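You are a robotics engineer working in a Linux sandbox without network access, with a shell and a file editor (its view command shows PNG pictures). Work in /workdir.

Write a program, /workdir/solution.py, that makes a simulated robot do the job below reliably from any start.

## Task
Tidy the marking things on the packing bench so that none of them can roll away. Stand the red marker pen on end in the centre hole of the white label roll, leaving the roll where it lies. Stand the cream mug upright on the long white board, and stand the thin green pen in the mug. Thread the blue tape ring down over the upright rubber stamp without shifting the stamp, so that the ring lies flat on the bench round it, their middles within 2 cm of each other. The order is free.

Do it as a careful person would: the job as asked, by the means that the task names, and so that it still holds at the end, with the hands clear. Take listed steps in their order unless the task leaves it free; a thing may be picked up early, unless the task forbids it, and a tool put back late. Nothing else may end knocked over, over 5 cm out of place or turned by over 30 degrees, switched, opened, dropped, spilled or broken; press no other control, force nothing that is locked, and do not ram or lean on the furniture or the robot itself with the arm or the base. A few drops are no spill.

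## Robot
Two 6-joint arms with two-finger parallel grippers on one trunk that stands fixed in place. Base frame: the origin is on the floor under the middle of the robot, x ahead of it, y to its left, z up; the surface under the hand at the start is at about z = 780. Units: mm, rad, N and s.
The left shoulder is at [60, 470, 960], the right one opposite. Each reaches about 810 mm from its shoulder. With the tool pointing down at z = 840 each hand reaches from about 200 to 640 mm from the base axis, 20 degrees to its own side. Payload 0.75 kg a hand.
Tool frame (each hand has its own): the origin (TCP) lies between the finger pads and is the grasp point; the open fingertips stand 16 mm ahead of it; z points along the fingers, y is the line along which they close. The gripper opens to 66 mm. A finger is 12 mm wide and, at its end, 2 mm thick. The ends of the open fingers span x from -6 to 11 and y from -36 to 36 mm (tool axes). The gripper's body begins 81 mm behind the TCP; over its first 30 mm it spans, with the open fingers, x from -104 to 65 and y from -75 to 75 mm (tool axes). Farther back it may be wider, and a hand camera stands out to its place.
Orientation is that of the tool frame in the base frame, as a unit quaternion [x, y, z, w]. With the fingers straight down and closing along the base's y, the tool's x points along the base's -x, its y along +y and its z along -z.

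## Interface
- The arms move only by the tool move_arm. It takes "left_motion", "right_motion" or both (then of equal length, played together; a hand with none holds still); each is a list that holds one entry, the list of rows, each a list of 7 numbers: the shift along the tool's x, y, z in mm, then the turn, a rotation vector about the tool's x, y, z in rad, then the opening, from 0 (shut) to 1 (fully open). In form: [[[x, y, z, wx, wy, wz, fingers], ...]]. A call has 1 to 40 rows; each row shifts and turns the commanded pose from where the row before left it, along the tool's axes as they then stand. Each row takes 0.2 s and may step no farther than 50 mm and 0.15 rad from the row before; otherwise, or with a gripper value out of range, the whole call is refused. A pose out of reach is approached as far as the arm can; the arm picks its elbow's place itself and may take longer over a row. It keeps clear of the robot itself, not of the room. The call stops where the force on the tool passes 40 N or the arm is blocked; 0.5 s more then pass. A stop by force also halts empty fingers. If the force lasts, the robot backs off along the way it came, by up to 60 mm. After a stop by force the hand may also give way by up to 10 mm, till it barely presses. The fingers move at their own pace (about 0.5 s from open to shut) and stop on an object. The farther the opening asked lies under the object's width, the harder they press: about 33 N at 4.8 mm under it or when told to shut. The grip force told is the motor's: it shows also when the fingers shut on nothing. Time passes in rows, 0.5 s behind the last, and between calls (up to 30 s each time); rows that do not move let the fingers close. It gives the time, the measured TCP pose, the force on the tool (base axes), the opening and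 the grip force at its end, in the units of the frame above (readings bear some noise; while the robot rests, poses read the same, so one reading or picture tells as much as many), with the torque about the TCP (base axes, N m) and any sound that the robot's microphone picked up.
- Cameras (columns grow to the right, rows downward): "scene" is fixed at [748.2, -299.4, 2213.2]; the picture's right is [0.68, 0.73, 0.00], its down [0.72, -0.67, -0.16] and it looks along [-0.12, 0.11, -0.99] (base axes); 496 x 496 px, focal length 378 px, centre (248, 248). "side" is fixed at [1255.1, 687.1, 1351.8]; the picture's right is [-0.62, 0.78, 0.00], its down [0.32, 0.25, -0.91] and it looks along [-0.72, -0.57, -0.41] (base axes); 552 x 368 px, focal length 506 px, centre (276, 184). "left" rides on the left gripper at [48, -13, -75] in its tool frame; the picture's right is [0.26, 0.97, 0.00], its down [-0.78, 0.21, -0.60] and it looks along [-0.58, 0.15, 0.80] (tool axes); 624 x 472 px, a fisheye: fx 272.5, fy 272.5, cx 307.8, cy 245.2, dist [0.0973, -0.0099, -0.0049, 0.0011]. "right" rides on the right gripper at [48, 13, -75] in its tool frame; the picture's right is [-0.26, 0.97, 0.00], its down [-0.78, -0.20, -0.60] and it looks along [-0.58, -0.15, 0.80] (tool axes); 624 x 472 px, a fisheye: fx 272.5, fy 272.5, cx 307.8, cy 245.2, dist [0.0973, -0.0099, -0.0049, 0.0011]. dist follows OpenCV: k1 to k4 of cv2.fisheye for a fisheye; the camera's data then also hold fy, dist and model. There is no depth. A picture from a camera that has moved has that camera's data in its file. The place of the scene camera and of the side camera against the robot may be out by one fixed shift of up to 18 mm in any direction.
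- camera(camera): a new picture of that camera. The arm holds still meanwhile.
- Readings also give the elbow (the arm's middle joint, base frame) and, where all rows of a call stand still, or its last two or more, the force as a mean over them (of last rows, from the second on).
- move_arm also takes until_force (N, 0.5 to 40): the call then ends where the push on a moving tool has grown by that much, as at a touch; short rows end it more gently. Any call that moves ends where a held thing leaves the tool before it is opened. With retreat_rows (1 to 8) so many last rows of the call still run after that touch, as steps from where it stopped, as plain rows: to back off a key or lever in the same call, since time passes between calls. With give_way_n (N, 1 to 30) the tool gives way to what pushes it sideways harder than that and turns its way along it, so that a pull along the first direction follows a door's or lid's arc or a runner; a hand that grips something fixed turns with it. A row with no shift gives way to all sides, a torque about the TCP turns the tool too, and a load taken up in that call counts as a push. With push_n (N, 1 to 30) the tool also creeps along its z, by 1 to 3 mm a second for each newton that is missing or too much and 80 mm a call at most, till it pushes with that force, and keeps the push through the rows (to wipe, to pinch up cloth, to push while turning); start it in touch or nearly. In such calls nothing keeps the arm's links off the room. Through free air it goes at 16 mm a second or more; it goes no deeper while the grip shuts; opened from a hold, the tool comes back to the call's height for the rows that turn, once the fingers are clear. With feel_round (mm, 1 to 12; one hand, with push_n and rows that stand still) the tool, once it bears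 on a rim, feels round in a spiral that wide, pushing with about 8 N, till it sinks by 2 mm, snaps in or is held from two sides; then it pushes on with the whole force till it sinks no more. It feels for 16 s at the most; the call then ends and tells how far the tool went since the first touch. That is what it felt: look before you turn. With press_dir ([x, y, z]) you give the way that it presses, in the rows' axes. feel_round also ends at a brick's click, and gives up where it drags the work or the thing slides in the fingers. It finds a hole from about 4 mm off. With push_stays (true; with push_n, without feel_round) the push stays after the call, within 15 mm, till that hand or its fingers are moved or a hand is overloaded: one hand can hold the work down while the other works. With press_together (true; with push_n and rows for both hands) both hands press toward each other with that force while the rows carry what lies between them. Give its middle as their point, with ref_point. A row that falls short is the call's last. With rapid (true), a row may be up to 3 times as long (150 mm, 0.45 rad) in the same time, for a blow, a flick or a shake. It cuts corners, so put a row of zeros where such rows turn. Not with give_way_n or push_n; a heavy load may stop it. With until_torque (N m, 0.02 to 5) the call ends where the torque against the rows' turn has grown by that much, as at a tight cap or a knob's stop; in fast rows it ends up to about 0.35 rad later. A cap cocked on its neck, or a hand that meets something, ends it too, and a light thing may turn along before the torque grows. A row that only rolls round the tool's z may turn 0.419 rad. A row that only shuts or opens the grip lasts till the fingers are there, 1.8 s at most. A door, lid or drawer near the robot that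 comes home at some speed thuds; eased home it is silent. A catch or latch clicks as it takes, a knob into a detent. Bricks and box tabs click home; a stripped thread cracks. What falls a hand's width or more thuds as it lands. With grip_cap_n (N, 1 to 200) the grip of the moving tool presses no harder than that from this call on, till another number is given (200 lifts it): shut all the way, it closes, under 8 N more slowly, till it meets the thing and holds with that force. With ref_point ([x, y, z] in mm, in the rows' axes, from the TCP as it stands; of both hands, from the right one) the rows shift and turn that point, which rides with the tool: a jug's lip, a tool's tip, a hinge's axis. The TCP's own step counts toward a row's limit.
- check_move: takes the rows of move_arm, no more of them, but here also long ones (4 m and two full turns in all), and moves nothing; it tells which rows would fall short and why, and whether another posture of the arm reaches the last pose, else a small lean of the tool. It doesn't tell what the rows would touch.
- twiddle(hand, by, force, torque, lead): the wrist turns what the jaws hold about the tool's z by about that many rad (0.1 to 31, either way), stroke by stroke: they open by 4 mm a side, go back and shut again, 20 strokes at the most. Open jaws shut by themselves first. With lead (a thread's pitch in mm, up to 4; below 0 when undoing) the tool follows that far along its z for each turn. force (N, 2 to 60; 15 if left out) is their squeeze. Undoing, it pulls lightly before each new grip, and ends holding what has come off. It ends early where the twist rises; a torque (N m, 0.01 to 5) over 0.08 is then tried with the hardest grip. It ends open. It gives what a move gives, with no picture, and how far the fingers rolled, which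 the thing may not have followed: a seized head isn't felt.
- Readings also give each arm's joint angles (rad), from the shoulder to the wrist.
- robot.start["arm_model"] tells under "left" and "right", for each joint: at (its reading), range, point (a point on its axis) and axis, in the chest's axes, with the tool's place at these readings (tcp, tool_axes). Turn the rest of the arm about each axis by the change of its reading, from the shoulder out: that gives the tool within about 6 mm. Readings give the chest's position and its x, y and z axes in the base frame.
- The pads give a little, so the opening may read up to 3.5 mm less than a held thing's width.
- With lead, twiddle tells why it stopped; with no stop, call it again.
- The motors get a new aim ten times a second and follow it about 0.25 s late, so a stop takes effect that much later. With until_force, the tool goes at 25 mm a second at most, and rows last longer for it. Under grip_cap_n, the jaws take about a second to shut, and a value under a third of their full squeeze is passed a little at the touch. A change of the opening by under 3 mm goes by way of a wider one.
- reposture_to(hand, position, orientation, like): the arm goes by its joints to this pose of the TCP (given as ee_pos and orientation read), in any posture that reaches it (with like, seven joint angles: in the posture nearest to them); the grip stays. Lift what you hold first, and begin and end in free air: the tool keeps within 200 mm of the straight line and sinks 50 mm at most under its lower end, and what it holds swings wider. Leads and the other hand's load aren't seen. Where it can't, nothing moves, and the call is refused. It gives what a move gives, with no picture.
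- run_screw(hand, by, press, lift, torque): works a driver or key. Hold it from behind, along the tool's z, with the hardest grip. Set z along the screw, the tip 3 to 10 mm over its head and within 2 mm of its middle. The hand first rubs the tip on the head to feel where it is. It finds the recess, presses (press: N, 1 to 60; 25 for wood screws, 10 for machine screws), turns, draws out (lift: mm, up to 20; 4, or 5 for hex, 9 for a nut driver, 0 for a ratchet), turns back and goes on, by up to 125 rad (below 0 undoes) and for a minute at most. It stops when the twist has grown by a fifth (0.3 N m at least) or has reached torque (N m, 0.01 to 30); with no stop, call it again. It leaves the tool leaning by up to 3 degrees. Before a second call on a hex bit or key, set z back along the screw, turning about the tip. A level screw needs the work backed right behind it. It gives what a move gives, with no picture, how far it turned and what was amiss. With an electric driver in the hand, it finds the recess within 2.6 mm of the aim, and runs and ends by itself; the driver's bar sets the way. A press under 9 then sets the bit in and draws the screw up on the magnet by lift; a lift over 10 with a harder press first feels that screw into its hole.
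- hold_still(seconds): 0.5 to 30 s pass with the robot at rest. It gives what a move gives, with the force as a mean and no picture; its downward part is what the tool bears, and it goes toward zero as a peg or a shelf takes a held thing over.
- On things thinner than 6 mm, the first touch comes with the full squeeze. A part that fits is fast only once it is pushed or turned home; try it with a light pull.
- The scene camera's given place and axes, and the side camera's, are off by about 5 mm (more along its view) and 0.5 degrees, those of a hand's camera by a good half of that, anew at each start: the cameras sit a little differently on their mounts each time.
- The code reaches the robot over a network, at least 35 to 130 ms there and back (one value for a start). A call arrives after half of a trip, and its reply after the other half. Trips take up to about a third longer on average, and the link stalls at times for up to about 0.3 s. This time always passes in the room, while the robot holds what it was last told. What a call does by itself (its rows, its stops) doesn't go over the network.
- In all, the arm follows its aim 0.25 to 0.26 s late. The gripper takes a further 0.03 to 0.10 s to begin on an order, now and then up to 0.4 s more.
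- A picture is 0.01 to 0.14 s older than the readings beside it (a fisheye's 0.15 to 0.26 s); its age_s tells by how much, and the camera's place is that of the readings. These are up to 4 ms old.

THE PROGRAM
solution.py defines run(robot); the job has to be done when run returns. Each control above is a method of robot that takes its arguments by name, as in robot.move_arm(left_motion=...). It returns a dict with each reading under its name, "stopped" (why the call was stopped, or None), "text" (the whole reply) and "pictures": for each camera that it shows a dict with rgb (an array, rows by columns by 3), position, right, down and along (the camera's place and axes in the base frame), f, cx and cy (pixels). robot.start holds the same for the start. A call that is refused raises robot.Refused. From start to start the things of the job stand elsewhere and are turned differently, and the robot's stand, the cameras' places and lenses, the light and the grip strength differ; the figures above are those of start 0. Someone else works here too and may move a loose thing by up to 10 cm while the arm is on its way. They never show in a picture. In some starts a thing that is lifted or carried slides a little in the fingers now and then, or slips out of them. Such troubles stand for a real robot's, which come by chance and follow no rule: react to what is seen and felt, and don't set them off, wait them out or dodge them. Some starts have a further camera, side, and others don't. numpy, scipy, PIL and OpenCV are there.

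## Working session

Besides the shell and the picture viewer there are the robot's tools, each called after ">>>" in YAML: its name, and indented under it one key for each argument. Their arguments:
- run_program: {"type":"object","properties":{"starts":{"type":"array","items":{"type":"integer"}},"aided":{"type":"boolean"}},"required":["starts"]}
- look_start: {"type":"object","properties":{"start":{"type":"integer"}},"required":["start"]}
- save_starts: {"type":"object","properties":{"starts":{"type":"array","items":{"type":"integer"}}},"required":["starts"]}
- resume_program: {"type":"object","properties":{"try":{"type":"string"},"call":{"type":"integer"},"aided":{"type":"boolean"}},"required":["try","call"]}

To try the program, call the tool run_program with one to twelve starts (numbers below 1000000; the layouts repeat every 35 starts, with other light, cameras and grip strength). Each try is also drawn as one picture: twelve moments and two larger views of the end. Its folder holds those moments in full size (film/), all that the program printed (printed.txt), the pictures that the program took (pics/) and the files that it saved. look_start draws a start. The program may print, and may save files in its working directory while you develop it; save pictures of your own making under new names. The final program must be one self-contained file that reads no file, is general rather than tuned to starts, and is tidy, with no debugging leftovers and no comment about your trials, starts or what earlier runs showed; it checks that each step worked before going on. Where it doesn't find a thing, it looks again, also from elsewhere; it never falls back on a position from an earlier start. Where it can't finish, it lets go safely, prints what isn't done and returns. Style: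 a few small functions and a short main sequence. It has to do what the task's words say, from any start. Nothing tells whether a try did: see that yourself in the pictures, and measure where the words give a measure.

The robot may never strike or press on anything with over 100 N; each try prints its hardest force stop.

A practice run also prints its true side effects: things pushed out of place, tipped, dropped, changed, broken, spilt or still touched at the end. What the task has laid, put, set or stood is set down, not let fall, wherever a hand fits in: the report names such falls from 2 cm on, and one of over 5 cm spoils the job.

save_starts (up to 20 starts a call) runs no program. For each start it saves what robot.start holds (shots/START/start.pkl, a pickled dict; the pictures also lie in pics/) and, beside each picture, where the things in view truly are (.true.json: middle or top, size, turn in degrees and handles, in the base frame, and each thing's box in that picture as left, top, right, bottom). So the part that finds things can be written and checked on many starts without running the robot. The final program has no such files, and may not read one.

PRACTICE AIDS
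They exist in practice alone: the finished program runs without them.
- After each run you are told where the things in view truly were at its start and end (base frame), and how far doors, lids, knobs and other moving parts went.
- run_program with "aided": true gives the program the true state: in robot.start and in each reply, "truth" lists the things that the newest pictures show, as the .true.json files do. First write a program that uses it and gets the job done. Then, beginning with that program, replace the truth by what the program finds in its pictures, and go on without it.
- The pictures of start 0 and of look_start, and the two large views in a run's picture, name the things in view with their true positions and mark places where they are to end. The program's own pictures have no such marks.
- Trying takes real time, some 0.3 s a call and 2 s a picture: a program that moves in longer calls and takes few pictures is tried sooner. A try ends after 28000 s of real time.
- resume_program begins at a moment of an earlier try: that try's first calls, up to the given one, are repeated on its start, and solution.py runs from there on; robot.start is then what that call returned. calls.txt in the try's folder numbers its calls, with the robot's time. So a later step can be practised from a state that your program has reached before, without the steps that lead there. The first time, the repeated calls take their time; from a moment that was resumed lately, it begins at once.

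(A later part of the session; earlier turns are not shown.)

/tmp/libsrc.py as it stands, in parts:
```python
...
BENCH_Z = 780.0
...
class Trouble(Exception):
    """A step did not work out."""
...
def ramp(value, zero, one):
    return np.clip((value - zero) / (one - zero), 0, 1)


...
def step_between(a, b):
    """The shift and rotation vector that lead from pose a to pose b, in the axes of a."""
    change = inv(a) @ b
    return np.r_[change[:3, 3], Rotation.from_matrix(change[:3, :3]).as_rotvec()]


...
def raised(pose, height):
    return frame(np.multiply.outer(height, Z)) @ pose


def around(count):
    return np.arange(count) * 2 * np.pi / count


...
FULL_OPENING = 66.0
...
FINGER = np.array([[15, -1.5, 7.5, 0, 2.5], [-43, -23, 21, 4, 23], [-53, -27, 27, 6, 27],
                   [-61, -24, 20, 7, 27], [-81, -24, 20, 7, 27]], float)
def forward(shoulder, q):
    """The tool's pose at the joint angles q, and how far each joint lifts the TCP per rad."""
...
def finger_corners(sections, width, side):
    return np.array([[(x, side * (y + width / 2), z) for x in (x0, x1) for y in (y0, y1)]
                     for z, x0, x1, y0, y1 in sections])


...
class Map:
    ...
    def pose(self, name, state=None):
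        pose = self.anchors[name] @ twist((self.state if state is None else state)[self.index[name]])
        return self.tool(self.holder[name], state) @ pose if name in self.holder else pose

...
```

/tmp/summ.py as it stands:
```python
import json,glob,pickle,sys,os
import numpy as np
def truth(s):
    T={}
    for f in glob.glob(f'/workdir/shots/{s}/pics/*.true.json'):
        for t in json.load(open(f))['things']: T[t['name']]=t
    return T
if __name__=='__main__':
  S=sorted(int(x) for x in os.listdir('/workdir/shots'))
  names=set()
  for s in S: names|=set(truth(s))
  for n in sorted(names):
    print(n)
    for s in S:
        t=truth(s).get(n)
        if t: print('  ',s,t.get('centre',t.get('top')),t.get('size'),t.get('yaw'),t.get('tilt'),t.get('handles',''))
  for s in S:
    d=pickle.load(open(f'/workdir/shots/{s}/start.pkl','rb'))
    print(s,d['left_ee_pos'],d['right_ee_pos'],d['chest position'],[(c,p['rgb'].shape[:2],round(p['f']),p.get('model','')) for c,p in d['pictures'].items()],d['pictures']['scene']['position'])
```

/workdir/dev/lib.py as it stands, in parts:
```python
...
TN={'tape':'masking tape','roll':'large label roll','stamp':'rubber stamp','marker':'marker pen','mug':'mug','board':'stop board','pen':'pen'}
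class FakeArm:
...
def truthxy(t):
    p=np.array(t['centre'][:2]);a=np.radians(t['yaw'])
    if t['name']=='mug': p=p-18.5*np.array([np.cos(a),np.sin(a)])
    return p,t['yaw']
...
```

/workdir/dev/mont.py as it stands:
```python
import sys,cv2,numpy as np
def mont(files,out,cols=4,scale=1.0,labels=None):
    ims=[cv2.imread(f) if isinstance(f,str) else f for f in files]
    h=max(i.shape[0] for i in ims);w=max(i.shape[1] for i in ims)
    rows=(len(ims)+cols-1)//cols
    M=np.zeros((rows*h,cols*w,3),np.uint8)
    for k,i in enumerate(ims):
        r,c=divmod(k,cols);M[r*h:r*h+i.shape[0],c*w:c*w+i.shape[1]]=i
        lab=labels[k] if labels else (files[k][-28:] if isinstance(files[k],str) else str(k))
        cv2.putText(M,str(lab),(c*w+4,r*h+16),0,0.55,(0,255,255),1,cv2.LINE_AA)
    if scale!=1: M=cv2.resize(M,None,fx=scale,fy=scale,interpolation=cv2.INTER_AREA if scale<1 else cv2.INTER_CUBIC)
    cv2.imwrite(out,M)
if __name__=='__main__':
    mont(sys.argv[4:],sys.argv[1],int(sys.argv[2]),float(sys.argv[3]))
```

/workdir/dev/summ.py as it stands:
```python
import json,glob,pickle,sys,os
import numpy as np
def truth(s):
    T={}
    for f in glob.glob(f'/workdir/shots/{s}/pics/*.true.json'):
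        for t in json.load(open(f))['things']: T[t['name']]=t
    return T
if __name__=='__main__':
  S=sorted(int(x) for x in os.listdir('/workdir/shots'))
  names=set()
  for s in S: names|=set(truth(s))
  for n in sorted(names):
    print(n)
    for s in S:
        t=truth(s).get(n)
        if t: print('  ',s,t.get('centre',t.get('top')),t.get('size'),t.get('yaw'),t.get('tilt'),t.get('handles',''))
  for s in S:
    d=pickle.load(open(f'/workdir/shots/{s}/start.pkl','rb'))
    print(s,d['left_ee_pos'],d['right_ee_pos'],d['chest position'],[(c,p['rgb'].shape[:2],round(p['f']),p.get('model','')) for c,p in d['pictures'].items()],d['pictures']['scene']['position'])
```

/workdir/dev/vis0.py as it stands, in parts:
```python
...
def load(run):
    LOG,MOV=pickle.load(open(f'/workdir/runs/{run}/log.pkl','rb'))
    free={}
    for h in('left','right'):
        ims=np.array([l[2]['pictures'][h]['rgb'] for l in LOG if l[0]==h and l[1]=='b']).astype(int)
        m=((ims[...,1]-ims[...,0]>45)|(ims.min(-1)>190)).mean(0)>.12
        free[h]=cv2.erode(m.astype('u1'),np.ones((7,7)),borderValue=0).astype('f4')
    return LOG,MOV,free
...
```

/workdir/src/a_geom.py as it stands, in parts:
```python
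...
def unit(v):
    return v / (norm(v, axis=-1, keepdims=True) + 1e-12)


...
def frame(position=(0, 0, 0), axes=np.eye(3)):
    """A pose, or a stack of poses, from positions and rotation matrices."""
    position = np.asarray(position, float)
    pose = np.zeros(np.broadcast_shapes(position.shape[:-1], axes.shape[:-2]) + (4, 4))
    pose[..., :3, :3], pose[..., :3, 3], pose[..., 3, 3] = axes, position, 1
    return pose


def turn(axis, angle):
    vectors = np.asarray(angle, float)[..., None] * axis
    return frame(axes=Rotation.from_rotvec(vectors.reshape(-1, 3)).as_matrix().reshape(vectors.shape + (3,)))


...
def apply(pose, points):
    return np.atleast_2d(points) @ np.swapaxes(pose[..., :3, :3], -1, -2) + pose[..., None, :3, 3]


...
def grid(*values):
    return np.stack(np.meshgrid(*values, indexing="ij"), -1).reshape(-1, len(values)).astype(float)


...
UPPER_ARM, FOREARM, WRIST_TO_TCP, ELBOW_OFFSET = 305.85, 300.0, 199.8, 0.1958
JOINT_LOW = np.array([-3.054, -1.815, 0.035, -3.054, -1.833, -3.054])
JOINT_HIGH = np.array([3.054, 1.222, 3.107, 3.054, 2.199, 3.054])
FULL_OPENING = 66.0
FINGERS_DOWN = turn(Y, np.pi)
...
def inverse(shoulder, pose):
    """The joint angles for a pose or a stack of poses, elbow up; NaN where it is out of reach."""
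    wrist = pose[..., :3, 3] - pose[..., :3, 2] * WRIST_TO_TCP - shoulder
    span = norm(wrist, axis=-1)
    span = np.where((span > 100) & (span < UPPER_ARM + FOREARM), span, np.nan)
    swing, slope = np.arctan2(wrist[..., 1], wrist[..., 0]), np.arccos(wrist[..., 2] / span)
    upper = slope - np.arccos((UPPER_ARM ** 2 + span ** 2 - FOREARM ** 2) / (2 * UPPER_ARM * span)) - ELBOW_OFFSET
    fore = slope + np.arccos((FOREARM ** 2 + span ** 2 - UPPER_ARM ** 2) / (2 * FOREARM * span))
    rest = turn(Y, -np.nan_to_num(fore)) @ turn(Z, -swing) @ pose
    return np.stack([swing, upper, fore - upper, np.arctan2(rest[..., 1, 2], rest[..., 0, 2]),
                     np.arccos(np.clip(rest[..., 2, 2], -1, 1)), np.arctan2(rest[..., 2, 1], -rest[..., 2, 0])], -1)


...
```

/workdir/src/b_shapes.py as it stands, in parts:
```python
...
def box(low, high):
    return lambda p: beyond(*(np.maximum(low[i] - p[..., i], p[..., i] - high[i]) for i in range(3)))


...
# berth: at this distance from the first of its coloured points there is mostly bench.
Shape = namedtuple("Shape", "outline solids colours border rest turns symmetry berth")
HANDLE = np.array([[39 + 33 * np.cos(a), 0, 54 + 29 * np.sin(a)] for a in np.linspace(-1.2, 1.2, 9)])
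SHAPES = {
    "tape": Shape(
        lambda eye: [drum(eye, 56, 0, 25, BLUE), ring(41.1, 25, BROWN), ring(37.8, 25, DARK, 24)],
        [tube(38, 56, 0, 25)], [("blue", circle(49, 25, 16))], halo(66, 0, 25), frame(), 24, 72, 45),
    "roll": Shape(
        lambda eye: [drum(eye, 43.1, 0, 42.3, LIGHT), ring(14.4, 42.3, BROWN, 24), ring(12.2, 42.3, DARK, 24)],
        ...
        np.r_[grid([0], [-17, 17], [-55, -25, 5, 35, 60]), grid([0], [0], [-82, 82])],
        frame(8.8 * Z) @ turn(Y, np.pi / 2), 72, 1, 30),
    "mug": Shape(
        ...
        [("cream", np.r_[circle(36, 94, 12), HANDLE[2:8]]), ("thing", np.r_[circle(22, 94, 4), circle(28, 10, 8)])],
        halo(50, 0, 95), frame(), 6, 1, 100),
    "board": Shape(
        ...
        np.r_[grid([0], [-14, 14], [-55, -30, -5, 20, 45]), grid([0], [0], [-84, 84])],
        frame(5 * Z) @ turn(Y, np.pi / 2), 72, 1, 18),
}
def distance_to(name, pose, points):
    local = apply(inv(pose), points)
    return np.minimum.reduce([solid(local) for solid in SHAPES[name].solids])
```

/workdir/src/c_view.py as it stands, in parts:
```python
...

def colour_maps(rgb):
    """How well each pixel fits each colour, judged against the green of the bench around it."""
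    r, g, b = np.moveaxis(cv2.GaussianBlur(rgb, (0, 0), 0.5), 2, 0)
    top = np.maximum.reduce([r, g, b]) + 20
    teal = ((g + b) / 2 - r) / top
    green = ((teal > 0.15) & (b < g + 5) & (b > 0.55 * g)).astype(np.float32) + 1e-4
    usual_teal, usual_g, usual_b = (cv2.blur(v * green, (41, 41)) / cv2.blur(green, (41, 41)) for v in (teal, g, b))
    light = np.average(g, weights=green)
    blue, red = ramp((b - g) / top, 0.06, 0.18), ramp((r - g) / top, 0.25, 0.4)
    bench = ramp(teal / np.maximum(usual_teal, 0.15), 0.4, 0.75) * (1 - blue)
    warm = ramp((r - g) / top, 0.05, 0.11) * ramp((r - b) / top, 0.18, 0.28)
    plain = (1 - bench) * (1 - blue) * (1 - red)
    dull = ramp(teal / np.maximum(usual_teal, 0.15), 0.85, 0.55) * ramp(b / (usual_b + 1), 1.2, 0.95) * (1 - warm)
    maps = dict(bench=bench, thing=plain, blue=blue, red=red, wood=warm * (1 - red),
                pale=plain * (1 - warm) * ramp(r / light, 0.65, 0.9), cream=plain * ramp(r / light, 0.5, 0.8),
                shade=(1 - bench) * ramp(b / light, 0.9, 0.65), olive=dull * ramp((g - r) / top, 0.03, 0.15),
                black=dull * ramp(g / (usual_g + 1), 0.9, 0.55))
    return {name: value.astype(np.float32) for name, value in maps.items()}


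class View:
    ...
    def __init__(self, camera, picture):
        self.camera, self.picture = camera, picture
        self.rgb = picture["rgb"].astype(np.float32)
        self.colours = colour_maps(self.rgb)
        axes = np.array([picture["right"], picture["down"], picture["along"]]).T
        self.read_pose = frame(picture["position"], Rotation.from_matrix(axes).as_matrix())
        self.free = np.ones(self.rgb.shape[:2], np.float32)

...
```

```bash
cd /workdir/dev && cat > fr.py <<'EOF'
from lib import *
SG={'left':np.array([-1,1,1,-1,1,-1.]),'right':np.ones(6)}
for s in (0,35):
    LOG,MOV=pickle.load(open(f'/workdir/runs/003_start{s}/log.pkl','rb'))
    for h,q0,q,r in MOV:
        qr=np.delete(np.array(r[h+'_joint angles']),2)*SG[h]
        sh=np.array([60,470 if h=='left' else -470,960.])
        P,l=forward(sh,qr)
        if s==0 or h=='left': print(s,h[0],np.round((q-q0)*1e3).astype(int),np.round((q-qr)*1e3).astype(int),np.round(l).astype(int),r[h+'_contact_force'],r['time_s'])
print(MOV[-1][3]['text'])
print(LOG[3][2]['text'])
EOF
timeout 100 python3 fr.py
```

```text
0 r [-581 -476  812   -1 -347 -581] [ -5 -20  11  -9  -4  -2] [   0 -307 -289    2    3    0] [12.0, 6.8, 2.4] 2.2
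0 l [  -1  292  -87   -1 -217   -3] [ -3  12 -12  -2  -7  -4] [   0 -430 -297    0    1    0] [-13.0, 10.8, -4.6] 3.9
0 l [-129  201 -310    0  109 -129] [-2  2  5 -2 -7 -4] [   0 -487 -300    0    0    0] [-14.8, 16.4, -7.2] 5.3
0 l [ 129 -201  310    0 -109  129] [  8 -35  19  -2 -11   8] [   0 -438 -292    0    5    0] [15.2, -12.5, 3.7] 6.7
0 l [   0   42  143    0 -184    0] [  4   9  17  -2 -16   3] [   0 -436 -291    0   -2    0] [2.1, -2.7, 6.4] 7.9
0 l [-128  292 -475    0  183  657] [-7  9 -7 -2  0  0] [   0 -515 -298    0    0    0] [-16.8, 17.1, -4.1] 9.9
0 l [-29 -55  95   0 -39 757] [ -4 -39  14  -2  -8   3] [   0 -503 -288    0    7    0] [18.1, -19.1, 0.5] 11.9
0 l [-30 -50  84   0 -34 843] [ -6 -32  11  -3  -4   3] [   0 -490 -289    1    5    0] [14.2, -15.1, -0.7] 14.1
0 l [   30    50   -84     0    34 -3199] [ 3  6 -5 -3  1 -6] [   0 -502 -297    1    0    0] [-15.4, 16.1, -3.8] 19.7
0 l [ 128  382 -604 -367  610  816] [ 1 -6 21  1 -9 13] [   0 -500 -223  -64   69    0] [-27.3, 21.5, -5.6] 22.2
0 l [-238 -526  883  683 -936 -261] [  0 -34  14   2 -10   1] [   0 -500 -320   52  -28    0] [12.7, -16.4, -0.3] 24.4
0 l [  -7  578 -983   30 1007 1796] [-2 -3  8 -5 -6  2] [   0 -499 -217   59   74    0] [-18.4, 26.5, -5.3] 27.9
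0 l [-218 -339  785  479 -527  397] [ -3 -39  12   0  -6   3] [   0 -467 -233  137   70    0] [9.0, -21.6, -3.8] 30.3
0 l [  528   125  -229 -1665    33 -2381] [  3   0   7 -13  -6   5] [   0 -507 -256 -143   48    0] [-20.3, 14.4, -0.6] 36.1
0 l [-286  -72   93  840 -280  326] [ -4 -39  11   3  -9   0] [   0 -526 -282   -1    7    0] [17.1, -22.1, -2.5] 38.8
0 l [  -8 -439  662    0 -223 1040] [ -4 -26  11  -3  -9  10] [   0 -400 -261    0    5    0] [11.0, -14.1, -1.6] 41.2
0 l [ -85    5  149    0 -154  -85] [ -7 -17   8  -3  -9   2] [   0 -377 -239    0    3    0] [9.2, -11.9, -1.3] 42.4
0 l [  85  -68 -239    0  306   85] [  3 -21 -13  -3   3   8] [   0 -396 -275    1    6    0] [-1.6, 0.3, -8.6] 43.8
0 l [ 762   81 -117    0   36 -285] [  6   9 -18   9   4  -8] [   0 -422 -287   -2    1    0] [-16.9, 3.8, -3.4] 46.4
0 l [ -14  311 -357  -61  389  -10] [ -4  11 -19   5  10  -2] [   0 -437 -224  -13   67    0] [-21.1, 5.2, -3.6] 47.9
0 l [-316  322 -730   61   64  203] [ -3  11 -15   5   2   7] [   0 -567 -295   -1    0    0] [5.1, -1.7, 6.0] 50.0
0 l [  241 -1146  1538     0  -392  -282] [ 10 -14   5   7  -1   1] [   0 -280 -290   -1    2    0] [12.8, -3.4, 3.8] 52.8
0 l [0 0 0 0 0 0] [  4 -11   0  12   1  -1] [   0 -279 -290   -2    2    0] [12.3, -4.1, 2.7] 54.5
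0 l [0 0 0 0 0 0] [  4 -11   0   5  -1   1] [   0 -279 -289   -1    2    0] [12.6, -1.6, 1.2] 55.7
0 l [0 0 0 0 0 0] [  4 -11  -2   9   1   1] [   0 -279 -289   -2    2    0] [12.3, -3.5, 2.4] 56.9
0 l [0 0 0 0 0 0] [ 4 -9 -2 10  1  1] [   0 -279 -290   -2    2    0] [10.2, -4.5, 1.3] 57.9
0 l [0 0 0 0 0 0] [ 4 -9 -2 10  1  1] [   0 -279 -290   -2    2    0] [10.3, -4.2, 1.2] 59.3
0 r [ 139  539 -704    0  166  139] [  7  22 -21 -10   4   7] [   0 -462 -301    2   -1    0] [-14.0, -10.4, -5.9] 61.0
0 r [ 127  216 -355    0  139  127] [  6  18 -16  -7   6   6] [   0 -514 -300    1   -2    0] [-17.7, -16.1, -7.7] 62.4
0 r [-127 -216  355    0 -139 -127] [  0 -32   7  -7   0  -2] [   0 -469 -294    1    5    0] [17.2, 12.8, 2.2] 63.8
0 r [   0   41  172    0 -213    0] [ 0  7 12 -7 -5  2] [   0 -469 -293    1   -3    0] [0.9, 0.8, 6.0] 65.0
0 r [  82  108 -178    0   70 -703] [ 7  9 -5 -7  4 -2] [   0 -497 -296    1   -2    0] [-14.6, -12.8, -3.6] 67.0
0 r [   0    0    0    0    0 -785] [ 4  7 -3 -5  5 -4] [   0 -497 -296    1   -2    0] [-6.0, -6.0, 0.3] 69.1
0 r [  55 -105  174    0  -69 -817] [  5 -28   7  -3  -3  -4] [   0 -467 -283    1    5    0] [15.5, 14.4, -0.7] 71.3
0 r [-137   -3    4    0   -2 3092] [  0 -28   5  -5  -4  12] [   0 -466 -282    1    5    0] [9.5, 7.4, -4.1] 77.1
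0 r [-105  352 -521  264  623 -856] [-3  5  1 -7  0 -5] [   0 -464 -213   50   84    0] [-23.5, -12.2, -3.6] 79.6
0 r [ 128 -296  533 -264 -692   93] [  6 -29   9 -19 -10   8] [   0 -473 -275    3    6    0] [15.7, 11.2, -2.3] 81.2
0 r [ 187 -226  462 -595 -517  587] [  8 -22   4 -14   1   7] [   0 -452 -313  -60  -32    0] [12.3, 10.8, -3.6] 83.1
0 r [-303  117 -283  595  447 -703] [  0  15 -12  -7   5   1] [   0 -437 -278    1   -2    0] [-13.8, -7.6, -2.1] 84.9
0 r [  -6   71   70    0 -142   -6] [ -3  14   2 -16  -2   4] [   0 -439 -261    2   -3    0] [1.6, 2.0, 5.5] 86.1
0 r [  76 -184   30    0  153   76] [  7 -27   6 -14   8  10] [   0 -413 -272    2    2    0] [13.1, 8.7, -2.3] 87.5
0 r [ 383  183 -250    0   67  732] [  8  17 -11  -7   0  11] [   0 -463 -286    1   -1    0] [-9.8, -14.2, -1.7] 89.3
0 r [  13   86  111    0 -196  606] [ 3 17  4  0 -2  6] [   0 -464 -267    0   -4    0] [1.4, 1.7, 5.1] 91.1
0 r [   0 -128 -147    0  275    0] [  1 -20 -20   2  15  -4] [   0 -458 -282    0    5    0] [0.9, -0.9, -9.0] 92.5
0 r [ -512  -555   527     0    28 -1455] [  5 -18   6 -10  10   2] [   0 -308 -291    2    0    0] [12.7, 6.8, 1.0] 94.9
0 r [0 0 0 0 0 0] [  7 -15   0 -10  10   5] [   0 -307 -291    2    1    0] [12.0, 6.7, 1.2] 96.2
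0 r [0 0 0 0 0 0] [  7 -15   0 -10  10   5] [   0 -307 -291    2    1    0] [10.7, 5.7, 0.0] 97.4
0 r [0 0 0 0 0 0] [  7 -13   0 -10  10   5] [   0 -307 -291    2    1    0] [9.9, 5.7, -0.1] 98.4
0 r [0 0 0 0 0 0] [  9 -13  -1 -10  10   7] [   0 -306 -291    2    1    0] [9.1, 5.7, 0.0] 99.6
0 r [ 8  8 -8  8  8  8] [11 -5 -9 -8  7 10] [   0 -304 -289    3    3    0] [0.6, -0.8, -6.2] 100.9
0 r [ 8  8 -8  8  8  8] [  9   3 -10  -7   5  11] [   0 -304 -289    4    4    0] [-6.3, -4.2, -6.3] 101.7
0 r [ 8  8 -8  8  8  8] [ 13  11 -11  -9   6  17] [   0 -305 -289    6    4    0] [-8.0, -6.2, -5.7] 102.6
0 r [ 8  8 -8  8  8  8] [ 13  17 -11 -10   5  16] [   0 -305 -289    8    4    0] [-10.2, -7.2, -5.5] 103.4
0 r [ 8  8 -8  8  8  8] [ 12  15 -10  -9   2  17] [   0 -306 -286    9    7    0] [-10.0, -6.4, -6.3] 104.3
0 r [ 8  8 -8  8  8  8] [ 13  17 -13 -10   5  18] [   0 -306 -285   11    8    0] [-10.5, -7.4, -4.7] 105.1
0 r [ 8  8 -8  8  8  8] [ 12  17 -12  -9   5   9] [   0 -307 -284   12    9    0] [-10.4, -8.0, -5.9] 106.0
0 r [-8 -8  8 -8 -8 -8] [  4   9  -4 -15  -2   2] [   0 -307 -284   12    9    0] [-1.2, 1.1, 1.8] 106.8
0 r [-8 -8  8 -8 -8 -8] [  3  -1   2 -12  -6   7] [   0 -308 -284   10    9    0] [5.8, 4.8, 4.6] 107.7
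0 r [-8 -8  8 -8 -8 -8] [  4  -7   0 -15  -2   7] [   0 -307 -284    9    8    0] [11.2, 7.5, 3.5] 108.5
0 r [-8 -8  8 -8 -8 -8] [  6 -12  -1 -18   0  10] [   0 -307 -284    8    8    0] [13.6, 8.1, 2.2] 109.4
0 r [-8 -8  8 -8 -8 -8] [  4 -11   0 -14  -1   5] [   0 -306 -286    6    6    0] [13.5, 7.9, 3.2] 110.2
0 r [-8 -8  8 -8 -8 -8] [  6 -14   3 -18  -3   8] [   0 -306 -287    5    4    0] [12.6, 7.9, 2.4] 111.1
0 r [-8 -8  8 -8 -8 -8] [  3 -13   2 -16  -1   3] [   0 -305 -289    3    2    0] [11.4, 7.5, 2.1] 111.9
0 r [ 8  8 -8  8  8  8] [ 8 -5 -8 -8  7 10] [   0 -304 -289    3    3    0] [8.7, 3.2, 0.4] 112.8
0 r [ 8  8 -8  8  8  8] [ 12   3 -12 -12   5  18] [   0 -304 -288    5    4    0] [-4.8, -4.7, -6.6] 113.6
0 r [ 8  8 -8  8  8  8] [ 12  11 -17  -7   6  15] [   0 -303 -287    6    5    0] [-6.4, -3.8, -6.5] 114.5
0 r [ 8  8 -8  8  8  8] [ 13  19 -16 -12  10  11] [   0 -305 -289    8    4    0] [-10.5, -7.1, -5.3] 115.3
0 r [ 8  8 -8  8  8  8] [10 13 -8 -9  2 10] [   0 -306 -286    9    7    0] [-10.3, -6.9, -5.8] 116.2
0 r [ 8  8 -8  8  8  8] [ 11  19 -16 -10   9  13] [   0 -306 -286   11    7    0] [-10.1, -6.7, -5.8] 117.0
0 r [ 8  8 -8  8  8  8] [ 10  13 -10  -9   5  12] [   0 -308 -283   12   10    0] [-9.8, -6.7, -4.9] 117.9
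0 r [  4  -4  19   3 -16  11] [ 9  9  5 -6 -4  9] [   0 -308 -284   12    9    0] [3.6, 0.6, 6.2] 118.7
0 r [ 39  28 -21 -38 -19   1] [ 10  16 -11 -16  -3   7] [   0 -314 -283    7    8    0] [-8.6, -6.3, -2.5] 119.6
0 r [-70  -7 -37 -22 -16  -9] [  4   9 -13 -13  -2   6] [   0 -327 -296    2   -2    0] [-7.8, -4.1, -3.3] 120.4
0 r [ 12  31  -4  41 -20  11] [ 12  19 -15  -4  -1   9] [   0 -333 -295    8   -2    0] [-9.9, -7.0, -2.5] 121.3
0 r [ 27   3 -22 -28 -14   7] [ 15  15 -11 -13  -4  15] [   0 -342 -302    5   -8    0] [-10.0, -7.4, -4.4] 122.2
0 r [-30  -6  -5  16   6  11] [  6   6 -14  -9   4  12] [   0 -343 -303    7   -9    0] [-8.7, -3.4, -3.8] 123.1
0 r [-20  -4  24  45 -38  45] [ 5  2 -2 -6 -3 17] [   0 -346 -306   15  -12    0] [6.3, 4.8, 4.0] 123.9
0 r [40 23  8 -9 44 59] [ 10  22  -3 -13  10  15] [   0 -338 -296   15   -4    0] [0.6, -1.0, 4.0] 124.8
0 r [ 54  39  11 -36   0  20] [ 12  23  -5 -17   7  15] [   0 -335 -282    8    7    0] [1.6, -0.6, 5.8] 125.7
0 r [-39  12  13  21 -36 -20] [-2 19 -6 -3  6 -1] [   0 -338 -280   10    6    0] [-0.1, 1.6, 6.6] 126.5
0 r [-13 -35  52 -15  10  -8] [  1 -14  -1 -13   8   8] [   0 -322 -265    8   17    0] [12.6, 7.4, -2.1] 127.4
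0 r [ 48  40  19 -66   2  21] [  6  19  -1 -18   7   7] [   0 -316 -256   -3   22    0] [1.2, 0.0, 4.8] 128.2
0 r [ 30 -19  55 -40 -20  28] [ 10   0   3 -18  -1  12] [   0 -302 -243   -9   30    0] [7.8, 4.7, 2.8] 129.1
0 r [  1  60   6 -19 -11 -33] [  6  23   0 -14   2   5] [   0 -301 -231  -13   36    0] [1.2, 0.2, 6.8] 130.0
0 r [-38  19  17  39 -23  51] [ 1 16  5 -8 -3 16] [   0 -299 -221   -7   40    0] [0.5, 1.1, 5.8] 130.8
0 r [0 0 0 0 0 0] [ 2 16  3 -8 -2 14] [   0 -299 -220   -7   40    0] [-0.4, 1.2, 6.5] 132.1
0 r [0 0 0 0 0 0] [ 2 14  2 -8 -2 14] [   0 -298 -219   -7   41    0] [0.1, 0.5, 5.3] 133.3
0 r [0 0 0 0 0 0] [  2  14   2 -10  -2  14] [   0 -298 -219   -7   41    0] [0.1, 0.2, 6.2] 134.6
35 l [  -8  327 -217    1 -120   -9] [ -4  12 -12   0  -6  -6] [   0 -430 -297    0    1    0] [-12.6, 11.4, -4.4] 3.6
35 l [-129  201 -310    0  109 -129] [-6  7 -9  0  2 -8] [   0 -486 -300    0    0    0] [-15.4, 15.4, -6.4] 4.9
35 l [ 129 -201  310    0 -109  129] [  1 -32  11   0  -6   1] [   0 -437 -292    0    5    0] [16.1, -13.4, 4.3] 6.3
35 l [   0   42  143    0 -184    0] [-1  7 16  0 -9 -3] [   0 -437 -292    0   -3    0] [2.4, -1.0, 6.6] 7.5
35 l [-128  292 -475    0  183  657] [ -5   9 -11  -2   2   5] [   0 -514 -298    0    0    0] [-16.5, 17.1, -4.9] 9.4
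35 l [-29 -55  95   0 -39 757] [ -2 -37  11  -5  -5   8] [   0 -503 -289    1    6    0] [18.6, -19.0, 1.6] 11.4
35 l [-30 -50  84   0 -34 843] [ -5 -38  15  -3  -6   5] [   0 -491 -288    1    6    0] [16.4, -18.2, -0.1] 13.6
35 l [   30    50   -84     0    34 -3199] [ 1  5 -3 -3  1 -2] [   0 -502 -297    1   -1    0] [-14.0, 14.6, -3.3] 19.1
35 l [ 128  382 -604 -367  610  816] [ 3  6 -5 -4  7 11] [   0 -499 -224  -64   69    0] [-26.1, 21.3, -5.6] 21.5
35 l [-238 -526  883  683 -936 -261] [ -2 -36  16   5 -10   2] [   0 -501 -320   52  -28    0] [13.2, -16.5, 0.6] 23.6
35 l [  -7  578 -983   30 1007 1796] [ -2 -13  32  -7 -18  -3] [   0 -500 -216   59   73    0] [-17.0, 25.7, -4.2] 27.0
35 l [-218 -339  785  479 -527  397] [ -3 -39  16   2  -8   5] [   0 -468 -233  137   70    0] [9.7, -21.8, -2.4] 29.4
35 l [  528   125  -229 -1665    33 -2381] [ 3  2  0 -6  1 -4] [   0 -507 -257 -144   48    0] [-21.8, 15.0, -1.9] 35.2
35 l [-286  -72   93  840 -280  326] [ -5 -44  18   7  -9   5] [   0 -527 -282   -1    7    0] [17.5, -22.4, -1.7] 37.8
35 l [  -8 -439  662    0 -223 1040] [ -2 -31  11  -5  -6  14] [   0 -401 -260    1    5    0] [10.0, -13.4, -1.4] 40.1
35 l [ -85    5  149    0 -154  -85] [ -5 -21  12  -5  -9   2] [   0 -378 -239    1    3    0] [9.2, -12.2, -3.6] 41.3
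35 l [  85  -68 -239    0  306   85] [  2 -30  -4  -5   3   8] [   0 -399 -275    1    6    0] [-2.3, 0.8, -8.6] 42.7
35 l [ 762   81 -117    0   36 -285] [  1  13 -18   7   8  -8] [   0 -423 -289   -1   -1    0] [-16.6, 3.4, -4.0] 45.2
35 l [ -14  311 -357  -61  389  -10] [ -6  11 -17   5  10  -4] [   0 -437 -225  -13   66    0] [-20.7, 5.0, -3.8] 46.6
35 l [-316  322 -730   61   64  203] [ -5 -10  22   5 -19   4] [   0 -568 -294   -1    1    0] [-27.8, 15.6, -7.2] 48.5
35 l [  241 -1146  1538     0  -392  -282] [  1 -19  10   5  -3 -10] [   0 -282 -290   -1    2    0] [12.9, -4.9, 2.2] 51.3
35 l [0 0 0 0 0 0] [ -3 -14   1   7   1 -10] [   0 -280 -289   -1    2    0] [13.7, -5.0, 3.7] 52.7
35 l [0 0 0 0 0 0] [ -3 -14   1   9   1  -6] [   0 -280 -289   -2    2    0] [10.7, -3.7, 0.7] 53.8
35 l [0 0 0 0 0 0] [ -3 -12   1   5   1  -6] [   0 -280 -290   -1    2    0] [10.3, -2.3, 1.8] 55.0
35 l [0 0 0 0 0 0] [ -3 -12   0   5   1  -4] [   0 -279 -290   -1    2    0] [10.4, -3.6, 1.1] 56.2
35 l [0 0 0 0 0 0] [ -1 -12   0   5   3  -1] [   0 -280 -290   -1    2    0] [3.4, -2.3, 3.5] 58.4
time_s: 132.0
left_ee_pos: [330.2, 399.7, 996.5]
left_orientation: [-0.001, 1.0, -0.001, -0.005]
left_contact_force: [-0.7, 0.5, -0.3]
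left_mean force: [-1.28, 0.51, -0.63]
left_wrist_torque: [-0.05, -0.13, 0.04]
left_grip_width: 65.9
left_grasp_force: 0.0
left_joint angles: [0.251, -0.23, 0.0, 2.035, 0.005, 1.347, 0.251]
left_elbow: [50.1, 473.0, 1266.0]
right_ee_pos: [313.9, -313.3, 911.1]
right_orientation: [0.06, 0.993, -0.077, -0.068]
right_contact_force: [-0.4, 0.6, 4.6]
right_mean force: [0.13, 0.98, 5.26]
right_wrist_torque: [-0.2, 0.18, 0.08]
right_grip_width: 65.9
right_grasp_force: 0.0
right_joint angles: [0.581, 0.061, 0.0, 2.03, -0.044, 1.251, 0.719]
right_elbow: [125.1, -427.1, 1255.9]
right joints allow a turn about the tool's z of: [2.269, -3.665]
chest position: [0.1, -0.1, 960.1]
chest axes: [[1.0, 0.0, 0.0], [0.0, 1.0, 0.0], [0.0, 0.0, 1.0]]
taken
```

```bash
cd /workdir && python3 - <<'EOF'
import re
p='src/a_geom.py';s=open(p).read()
s=s.replace('''    """The joint angles for a pose or a stack of poses, elbow up; NaN where it is out of reach."""
    wrist = pose[..., :3, 3] - pose[..., :3, 2] * WRIST_TO_TCP - shoulder
    span = norm(wrist, axis=-1)
    span = np.where((span > 100) & (span < UPPER_ARM + FOREARM), span, np.nan)
    swing, slope = np.arctan2(wrist[..., 1], wrist[..., 0]), np.arccos(wrist[..., 2] / span)
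''','''    """The joint angles, elbow up, for a pose or a stack of poses; out of reach the arm is stretched towards it."""
    wrist = pose[..., :3, 3] - pose[..., :3, 2] * WRIST_TO_TCP - shoulder
    span = np.clip(norm(wrist, axis=-1), 50, UPPER_ARM + FOREARM - 2.5)
    swing, slope = np.arctan2(wrist[..., 1], wrist[..., 0]), np.arccos(unit(wrist)[..., 2])
''')
s=s.replace('''JOINT_LOW = np.array([-3.054, -1.815, 0.035, -3.054, -1.833, -3.054])
JOINT_HIGH = np.array([3.054, 1.222, 3.107, 3.054, 2.199, 3.054])
''','''# The joints' working ranges, which leave out a straight elbow and a straight wrist.
JOINT_LOW = np.array([-1.6, -1.2, 0.37, -3.0, 0.17, -3.0])
JOINT_HIGH = np.array([1.6, 1.2, 2.8, 3.0, 2.15, 3.0])
''')
open(p,'w').write(s)
EOF
cd dev && python3 - <<'EOF'
from lib import *
st=pickle.load(open('/workdir/shots/0/start.pkl','rb'))
print(st['arm_model']['left'])
print({k:v for k,v in st['pictures']['left'].items() if k!='rgb'})
sh=np.array([60,470,960.])
for d in (580,590,595,598,600,603):
  for h in (0,80,140):
    P=frame(sh+[np.sqrt(d*d-h*h),0,h-199.8])@FINGERS_DOWN
    print(d,h,inverse(sh,P))
import timeit
q=inverse(sh,P)
print(timeit.timeit(lambda:forward(sh,q),number=200)/200)
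from summ import truth
for s in range(20):
    b=truth(s)['stop board'];B=frame(b['centre'])@turn(Z,np.radians(b['yaw']))
    print(s,[round(norm((apply(B,grid(np.linspace(-71+m,71-m,5),np.linspace(-186+m,186-m,30),[0]))-sh)[:,:2],axis=1).min()) for m in (45,55,71)])
EOF
```

```text
{'at': [0.66968, -0.02653, 0.0, 1.50622, -0.00105, 1.6736, 0.66794], 'range': [[-3.05433, 3.05433], [-1.81514, 1.22173], [0.0, 0.0], [0.03491, 3.10669], [-3.05433, 3.05433], [-1.8326, 2.19911], [-3.05433, 3.05433]], 'point': [[60.0, 470.0, -48.0], [60.0, 470.0, 0.0], [60.0, 470.0, 0.0], [100.4, 438.0, 301.5], [256.6, 314.3, 319.7], [334.7, 252.5, 328.8], [333.8, 253.4, 224.0]], 'axis': [[0.0, 0.0, -1.0], [0.6208, 0.784, 0.0], [0.0, 0.0, 0.0], [0.6208, 0.784, 0.0], [-0.7807, 0.6182, -0.091], [0.6207, 0.7841, 0.001], [0.0085, -0.008, 0.9999]], 'slides': [False, False, False, False, False, False, False], 'tcp': [333.0, 254.1, 129.0], 'tool_axes': [[-1.0, 0.0008, 0.0078], [0.0009, 1.0, 0.008], [-0.0078, 0.008, -0.9999]]}
{'position': array([ 286.6,  240.7, 1162.8]), 'right': array([-0.26,  0.97,  0.01]), 'down': array([0.78, 0.2 , 0.59]), 'along': array([ 0.57,  0.16, -0.81]), 'f': 272.5, 'cx': 307.8, 'cy': 245.2, 'fy': 272.5, 'dist': array([ 0.1 , -0.01, -0.  ,  0.  ]), 'model': 'fisheye', 'age_s': 0.245}
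580 0 [0.   1.08 0.78 0.   1.27 0.  ]
580 80 [0.   0.95 0.78 0.   1.41 0.  ]
580 140 [0.   0.84 0.78 0.   1.52 0.  ]
590 0 [0.   1.15 0.65 0.   1.34 0.  ]
590 80 [0.   1.01 0.65 0.   1.48 0.  ]
590 140 [0.   0.91 0.65 0.   1.58 0.  ]
595 0 [0.   1.19 0.57 0.   1.38 0.  ]
595 80 [0.   1.05 0.57 0.   1.51 0.  ]
595 140 [0.   0.95 0.57 0.   1.62 0.  ]
598 0 [0.   1.22 0.52 0.   1.41 0.  ]
598 80 [0.   1.08 0.52 0.   1.54 0.  ]
598 140 [0.   0.98 0.52 0.   1.64 0.  ]
600 0 [0.   1.24 0.47 0.   1.43 0.  ]
600 80 [0.   1.1  0.47 0.   1.56 0.  ]
600 140 [0.   1.   0.47 0.   1.67 0.  ]
603 0 [0.   1.28 0.39 0.   1.47 0.  ]
603 80 [0.   1.15 0.39 0.   1.61 0.  ]
603 140 [0.   1.04 0.39 0.   1.71 0.  ]
8.972568499984846e-05
0 [656, 670, 692]
1 [620, 633, 654]
2 [720, 730, 746]
3 [558, 571, 593]
4 [610, 621, 639]
5 [649, 662, 684]
6 [645, 659, 681]
7 [673, 686, 707]
8 [653, 666, 688]
9 [727, 737, 753]
10 [619, 633, 655]
11 [643, 657, 680]
12 [574, 588, 609]
13 [606, 618, 637]
14 [597, 610, 630]
15 [613, 626, 646]
16 [632, 646, 669]
17 [705, 716, 733]
18 [665, 679, 701]
19 [711, 721, 737]
```

```bash
cd /workdir && cat > src/e_arm.py <<'EOF'
# ---------------------------------------------------------------- moving an arm

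JOINT_SIGNS = {"left": np.array([-1, 1, 1, -1, 1, -1]), "right": np.ones(6)}
# Friction keeps a joint this far behind its command, and farther by the second value per mm of its lever.
FRICTION = np.array([3, 6, 7, 3, 3, 3]) * 1e-3, np.array([0, 0.024, 0, 0, 0.01, 0]) * 1e-3
ROW_SHIFT, ROW_TURN, MOST_ROWS = 45.0, 0.14, 40


class Arm:
    """One arm: its readings, and moves along joint paths with the joints' friction made up for."""

    def __init__(self, robot, hand):
        model, chest = robot.start["arm_model"][hand], np.array(robot.start["chest position"])
        tool = frame(chest + model["tcp"], Rotation.from_matrix(np.transpose(model["tool_axes"])).as_matrix())
        self.robot, self.hand, self.shoulder = robot, hand, chest + model["point"][1]
        self.mount = inv(tool) @ camera_pose(robot.start["pictures"][hand])
        self.pose, self.width, self.opening = tool, robot.start[hand + "_grip_width"], FULL_OPENING
        self.q = self.command = inverse(self.shoulder, tool)
        self.play, self.lead = np.zeros(6), np.zeros(6)

    def note(self, pose):
        """Take in a new reading of the tool's pose."""
        q = inverse(self.shoulder, pose)
        self.pose, self.q, self.play = pose, q, np.clip(self.play + (q - self.q) / 0.01, -1, 1)

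    def rows(self, commands):
        poses = [forward(self.shoulder, q)[0] for q in commands]
        return np.array([step_between(a, b) for a, b in zip(poses, poses[1:])])

    def send(self, rows):
        """Play rows of steps at the present opening."""
        rows = np.c_[rows, np.full(len(rows), self.opening / FULL_OPENING)].tolist()
        for first in range(0, len(rows), MOST_ROWS):
            reply = self.robot.move_arm(**{self.hand + "_motion": [rows[first:first + MOST_ROWS]]})
            self.note(frame(reply[self.hand + "_ee_pos"], Rotation.from_quat(reply[self.hand + "_orientation"]).as_matrix()))
            self.width = reply[self.hand + "_grip_width"]
            if reply["stopped"]:
                self.command, self.lead = self.q, np.zeros(6)
                raise Trouble(f"the {self.hand} arm stopped: {reply['stopped']}")

    def follow(self, path, pace=1.0):
        """Pass through these joint angles, easing in and out, and come to rest."""
        path = np.vstack([self.q, np.clip(path, JOINT_LOW, JOINT_HIGH)])
        levers = np.abs([forward(self.shoulder, q)[1] for q in path[1:]])
        leads = np.sign(np.diff(path, axis=0)) * (FRICTION[0] + FRICTION[1] * levers)
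        offset = self.command - self.lead - self.q
        commands = np.vstack([self.command, path + np.vstack([leads[0], leads]) + offset])
        sizes = norm(self.rows(commands).reshape(-1, 2, 3), axis=2) / [ROW_SHIFT, ROW_TURN]
        way = np.r_[0, np.cumsum(sizes.max(axis=1))] / pace
        count = int(way[-1]) + 3
        speeds = np.minimum(np.minimum(np.arange(count), np.arange(count)[::-1]) * 0.45 + 0.3, 1)
        marks = np.r_[0, np.cumsum(speeds) / speeds.sum(), 1] * way[-1]
        self.command, self.lead = commands[-1], leads[-1]
        self.send(self.rows(np.transpose([np.interp(marks, way, joint) for joint in commands.T])))

    def grip(self, opening):
        self.opening = min(opening, FULL_OPENING)
        self.send(np.zeros((2, 6)))


EOF
cat > src/f_plan.py <<'EOF'
# ---------------------------------------------------------------- choosing grips and ways

Plan = namedtuple("Plan", "cost grip goal")
GRIP_OPENING = 44.0
FURNITURE = [box((-300, -2000, 0), (2000, 2000, BENCH_Z)), box((-300, -600, 0), (178, 600, 833)),
             box((-300, -45, 0), (100, 45, 2000))]
BODY = np.r_[grid(np.linspace(-104, 65, 9), np.linspace(-75, 75, 7), [-81, -111]), grid([-45, 45], [-45, 45], [-160, -220])]
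SIDES = turn(Z, around(2))


def finger_points(width):
    heights = np.arange(15, -81, -8)
    sections = np.transpose([np.interp(heights, FINGER[::-1, 0], column) for column in FINGER[::-1].T])
    corners = np.vstack([finger_corners(sections, width, side) for side in (1, -1)])
    return np.linspace(corners[:, :2], corners[:, 2:], 4).reshape(-1, 3)


def clearance(points, things, furniture=FURNITURE):
    """The least distance of each set of points from the things and the furniture."""
    gaps = [solid(points) for solid in furniture] + [distance_to(name, pose, points) for name, pose in things.items()]
    return np.min(gaps, axis=(0, -1))


def crowding(tools, width, things):
    """The cost of the hand's nearness to anything at these tool poses; the fingers may touch the bench."""
    fingers = clearance(apply(tools, finger_points(width)), things, FURNITURE[1:])
    body = clearance(apply(tools, BODY), things)
    return 3 * ramp(fingers, 15, 0) ** 2 + 3 * ramp(body, 30, 0) ** 2 + np.where((fingers < 2) | (body < 6), np.inf, 0)


def strain(arm, tools, heights):
    """The cost of the joints' nearness to their limits at these tool poses and at some heights above them."""
    q = np.array([inverse(arm.shoulder, raised(tools, height)) for height in (0, *heights)])
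    room = np.minimum(q - JOINT_LOW, JOINT_HIGH - q).min(axis=0) / [1, 0.25, 0.7, 1, 1, 1]
    unfit = (room.min(axis=-1) < 0.12) | (np.ptp(q, axis=0).max(axis=-1) > 1.2)
    return np.sum(ramp(room, 0.7, 0) ** 2, axis=-1) + np.where(unfit, np.inf, 0)


def leaning(side, degrees):
    """Tool axes that close along y; with a positive lean the camera is on the upper side."""
    return turn(Z, side * np.pi) @ FINGERS_DOWN @ turn(Y, np.radians(degrees))


def rim_grips(radius, height, bearings, leans, best_lean):
    """Grips on a round wall, as tool poses in the thing's frame, and their costs."""
    bearing, side, lean = grid(bearings, [0, 1], leans).T
    tools = turn(Z, np.radians(bearing - 90)) @ frame([0, radius, height]) @ leaning(side, lean) @ frame([-3, 0, 8])
    return tools, ((lean - best_lean) / 40) ** 2


def rod_grips(depth, spots, best_spot):
    """Grips across a lying rod, with the fingertips this deep below its axis."""
    spot, side, lean = grid(spots, [0, 1], np.arange(-35, 36, 5)).T
    tips = frame(np.c_[spot, 0 * spot, 4.5 * np.abs(np.sin(np.radians(lean))) - depth])
    tools = turn(Y, -np.pi / 2) @ tips @ leaning(side, lean) @ frame([-3, 0, -15])
    return tools, ((np.abs(lean) - 30) / 25) ** 2 + 0.5 * (lean < 0) + ((np.abs(spot) - best_spot) / 40) ** 2


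def on_board():
    """Poses of the mug in the board's frame, and their costs."""
    x, y, heading = grid([-24, -12, 0, 12, 24], np.linspace(-136, 136, 19), around(24)).T
    margin = np.minimum(71 - np.abs(x), 186 - np.abs(y))
    return frame(np.c_[x, y, 0 * x + 16]) @ turn(Z, heading), ramp(margin, 75, 45) ** 2


def in_mug():
    heading, slant, end = grid(around(36), np.arange(-20, 21, 5), [0, 180]).T
    return frame(50 * Z) @ turn(Z, heading) @ turn(Y, np.radians(slant)) @ frame(
        np.outer(71 - 43 / np.cos(np.radians(slant)), Z)) @ turn(Y, np.radians(end)), (slant / 25) ** 2


def centred(height):
    return frame(height * Z) @ turn(Z, around(72)), np.zeros(72)


def choose(arm, name, pose, grips, goals, lift, things):
    """The best pair of a grip on the thing at this pose and a goal for it; with no pose it is held already."""
    tools, costs = grips
    if pose is not None:
        costs = costs + strain(arm, pose @ tools, (50, 100))
        fit = np.isfinite(costs)
        tools, costs = tools[fit], costs[fit] + crowding(pose @ tools[fit], GRIP_OPENING, things)
    best = Plan(np.inf, None, None)
    for i in np.argsort(costs):
        if costs[i] >= best.cost:
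            break
        places, start = goals[0] @ tools[i], arm.q if pose is None else inverse(arm.shoulder, pose @ tools[i])
        totals = costs[i] + goals[1] + 0.15 * norm(inverse(arm.shoulder, places) - start, axis=1)
        open_goals = np.flatnonzero(totals < best.cost)
        totals[open_goals] += strain(arm, places[open_goals], (lift,))
        for j in np.argsort(totals)[:80]:
            if totals[j] >= best.cost:
                break
            total = totals[j] + crowding(places[j], SHAPES[name].thickness + 10, things)
            if total < best.cost:
                best = Plan(total, tools[i], j)
    if best.grip is None:
        raise Trouble(f"the {arm.hand} arm has no way to move the {name}")
    return best


EOF
python3 - <<'EOF'
p='/workdir/src/c_view.py';s=open(p).read()
s=s.replace('''        axes = np.array([picture["right"], picture["down"], picture["along"]]).T
        self.read_pose = frame(picture["position"], Rotation.from_matrix(axes).as_matrix())
''','''        self.read_pose = camera_pose(picture)
''')
s=s.replace('''def colour_maps(rgb):''','''def camera_pose(picture):
    axes = np.transpose([picture["right"], picture["down"], picture["along"]])
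    return frame(picture["position"], Rotation.from_matrix(axes).as_matrix())


def colour_maps(rgb):''')
open(p,'w').write(s)
p='/workdir/src/b_shapes.py';s=open(p).read()
s=s.replace('symmetry berth")','symmetry berth thickness", defaults=[0])')
s=s.replace("frame(), 24, 72, 45),","frame(), 24, 72, 45, 20),").replace("72, 1, 30),","72, 1, 30, 17),").replace("frame(), 6, 1, 100),","frame(), 6, 1, 100, 8),").replace("72, 1, 18),","72, 1, 18, 10),")
open(p,'w').write(s)
EOF
cd dev && cat > t_plan.py <<'EOF'
from lib import *
from summ import truth
def tposes(T):
    P={}
    for n in SHAPES:
        if TN[n] in T:
            p,y=truthxy(T[TN[n]]);P[n]=frame([*p,780])@turn(Z,np.radians(y))@SHAPES[n].rest
    return P
def desc(T):
    return f'p{T[:3,3].round()} lean{np.degrees(np.arccos(-T[2,2]))*np.sign(T[2,0]):.0f}'
if __name__=='__main__':
  for s in map(int,sys.argv[1:]):
    st=pickle.load(open(f'/workdir/shots/{s}/start.pkl','rb'));P=tposes(truth(s))
    if 'stamp' not in P: P['stamp']=frame([450,0,780])@turn(Z,np.pi/2)
    arms={h:FakeArm(h,st) for h in('left','right')}
    for n,h,tg,g,G,lift in [('mug','left','board',rim_grips(37,95,np.arange(60,301,20),np.arange(0,-56,-5),0),on_board(),30),
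                  ('pen','left','mug',rod_grips(5,[-45,-37,37,45],37),in_mug(),105),
                  ('tape','right','stamp',rim_grips(47,30,np.arange(0,360,15),[-45,-35,-25,25,35],-30),centred(0),95),
                  ('marker','left','roll',rod_grips(7,[-10,5,20,35],5),centred(67.5),60)]:
        t=time.time();a=arms[h]
        oth={k:v for k,v in P.items() if k!=n}
        try: p=choose(a,n,P[n],g,(P[tg]@G[0],G[1]),lift,oth)
        except Trouble as e: print(s,e);continue
        goal=P[tg]@G[0][p.goal]
        print(s,n,round(p.cost,2),desc(P[n]@p.grip),inverse(a.shoulder,P[n]@p.grip),'->',desc(goal@p.grip),inverse(a.shoulder,goal@p.grip),G[0][p.goal][:2,3],'fc',clearance(apply(goal@p.grip,finger_points(SHAPES[n].thickness+10)),oth).round(),round(time.time()-t,1))
        P[n]=goal
EOF
timeout 550 python3 -u t_plan.py $(seq 0 19)
```

```text
0 mug 1.32 p[444. 424. 870.] lean-35 [-0.42  0.32  1.95  0.71  1.06 -2.08] -> p[637. 102. 886.] lean-35 [-0.62  0.94  0.76  0.26  0.87 -0.45] [   0.   -120.89] fc 74.0 0.7
0 pen 1.45 p[291. -53. 796.] lean-15 [-1.18  0.79  1.26  0.08  0.84 -0.28] -> p[618.  74. 913.] lean70 [-0.39  0.93  1.01 -1.42  0.87 -1.37] [ 0.83 -2.28] fc 15.0 0.3Traceback (most recent call last):
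  File "/workdir/dev/t_plan.py", line 22, in <module>
    try: p=choose(a,n,P[n],g,(P[tg]@G[0],G[1]),lift,oth)
           ~~~~~~^^^^^^^^^^^^^^^^^^^^^^^^^^^^^^^^^^^^^^^
  File "/tmp/libsrc.py", line 735, in choose
    raise Trouble(f"the {arm.hand} arm has no way to move the {name}")
                         ^^^^^^^^
AttributeError: 'FakeArm' object has no attribute 'hand'
```

```bash
cd /workdir/dev && sed -i 's/m=st\[.arm_model.\]\[h\];/s.hand=h;&/' lib.py && python3 - <<'EOF'
from lib import *
for h in (27,30,34):
  for w in (20,24,30):
    out=[]
    for lean in (-55,-45,-35,-25,0,25,35):
        g,_=rim_grips(47,h,[90],[lean],0)
        pts=apply(g[0],finger_points(w))
        out.append((lean,[round(float(s(pts).min()),1) for s in SHAPES['stamp'].solids],round(apply(g[0],BODY)[:,2].min())))
    print(h,w,out)
EOF
```

```text
27 20 [(-55, [8.4, 11.5, 3.1], 18), (-45, [10.0, 11.2, -0.9], 35), (-35, [10.8, 10.0, -1.2], 51), (-25, [11.5, 9.5, -2.6], 67), (0, [13.0, 8.8, -3.4], 100), (25, [10.9, 9.7, -3.7], 48), (35, [10.0, 10.5, -3.0], 25)]
27 24 [(-55, [6.8, 9.7, 1.3], 18), (-45, [8.4, 9.4, -2.2], 35), (-35, [9.0, 8.5, -3.2], 51), (-25, [9.8, 8.0, -4.3], 67), (0, [11.0, 7.1, -5.2], 100), (25, [9.1, 8.0, -3.7], 48), (35, [8.3, 8.5, -4.0], 25)]
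27 30 [(-55, [4.9, 7.3, -1.3], 18), (-45, [5.6, 6.6, -4.9], 35), (-35, [6.4, 5.6, -6.1], 51), (-25, [7.6, 5.4, -6.6], 67), (0, [8.1, 4.9, -7.8], 100), (25, [6.6, 5.6, -6.1], 48), (35, [5.5, 5.5, -5.3], 25)]
30 20 [(-55, [10.3, 12.3, 3.1], 21), (-45, [11.5, 11.3, -0.3], 38), (-35, [12.2, 10.6, -1.2], 54), (-25, [13.0, 10.4, -2.6], 70), (0, [13.8, 10.5, -3.4], 103), (25, [12.4, 10.9, -1.2], 51), (35, [11.3, 11.1, -1.0], 28)]
30 24 [(-55, [9.0, 10.5, 1.3], 21), (-45, [9.8, 9.4, -2.2], 38), (-35, [10.7, 8.6, -3.2], 54), (-25, [11.1, 8.4, -4.3], 70), (0, [11.9, 8.6, -5.2], 103), (25, [10.8, 8.9, -3.1], 51), (35, [9.5, 9.3, -2.5], 28)]
30 30 [(-55, [6.6, 7.9, -1.3], 21), (-45, [7.5, 6.6, -4.9], 38), (-35, [8.0, 5.7, -5.5], 54), (-25, [8.1, 5.4, -5.5], 70), (0, [9.3, 5.6, -6.0], 103), (25, [7.9, 6.1, -6.1], 51), (35, [7.2, 6.7, -5.3], 28)]
34 20 [(-55, [13.0, 12.6, 3.1], 25), (-45, [13.9, 11.9, -0.3], 42), (-35, [14.0, 11.6, -1.2], 58), (-25, [14.3, 11.5, -0.9], 74), (0, [15.7, 11.0, -2.0], 107), (25, [13.9, 11.2, -1.2], 55), (35, [13.5, 11.8, -0.6], 32)]
34 24 [(-55, [11.5, 10.8, 1.3], 25), (-45, [12.0, 10.1, -1.8], 42), (-35, [12.2, 9.8, -1.5], 58), (-25, [12.5, 9.7, -2.7], 74), (0, [13.7, 9.1, -2.9], 107), (25, [12.0, 9.3, -3.1], 55), (35, [11.7, 9.9, -2.5], 32)]
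34 30 [(-55, [9.4, 8.3, -1.3], 25), (-45, [9.4, 7.6, -3.3], 42), (-35, [9.6, 7.3, -2.9], 58), (-25, [10.0, 7.3, -5.5], 74), (0, [10.7, 6.4, -5.8], 107), (25, [9.4, 6.6, -5.7], 55), (35, [8.9, 7.2, -5.3], 32)]
```

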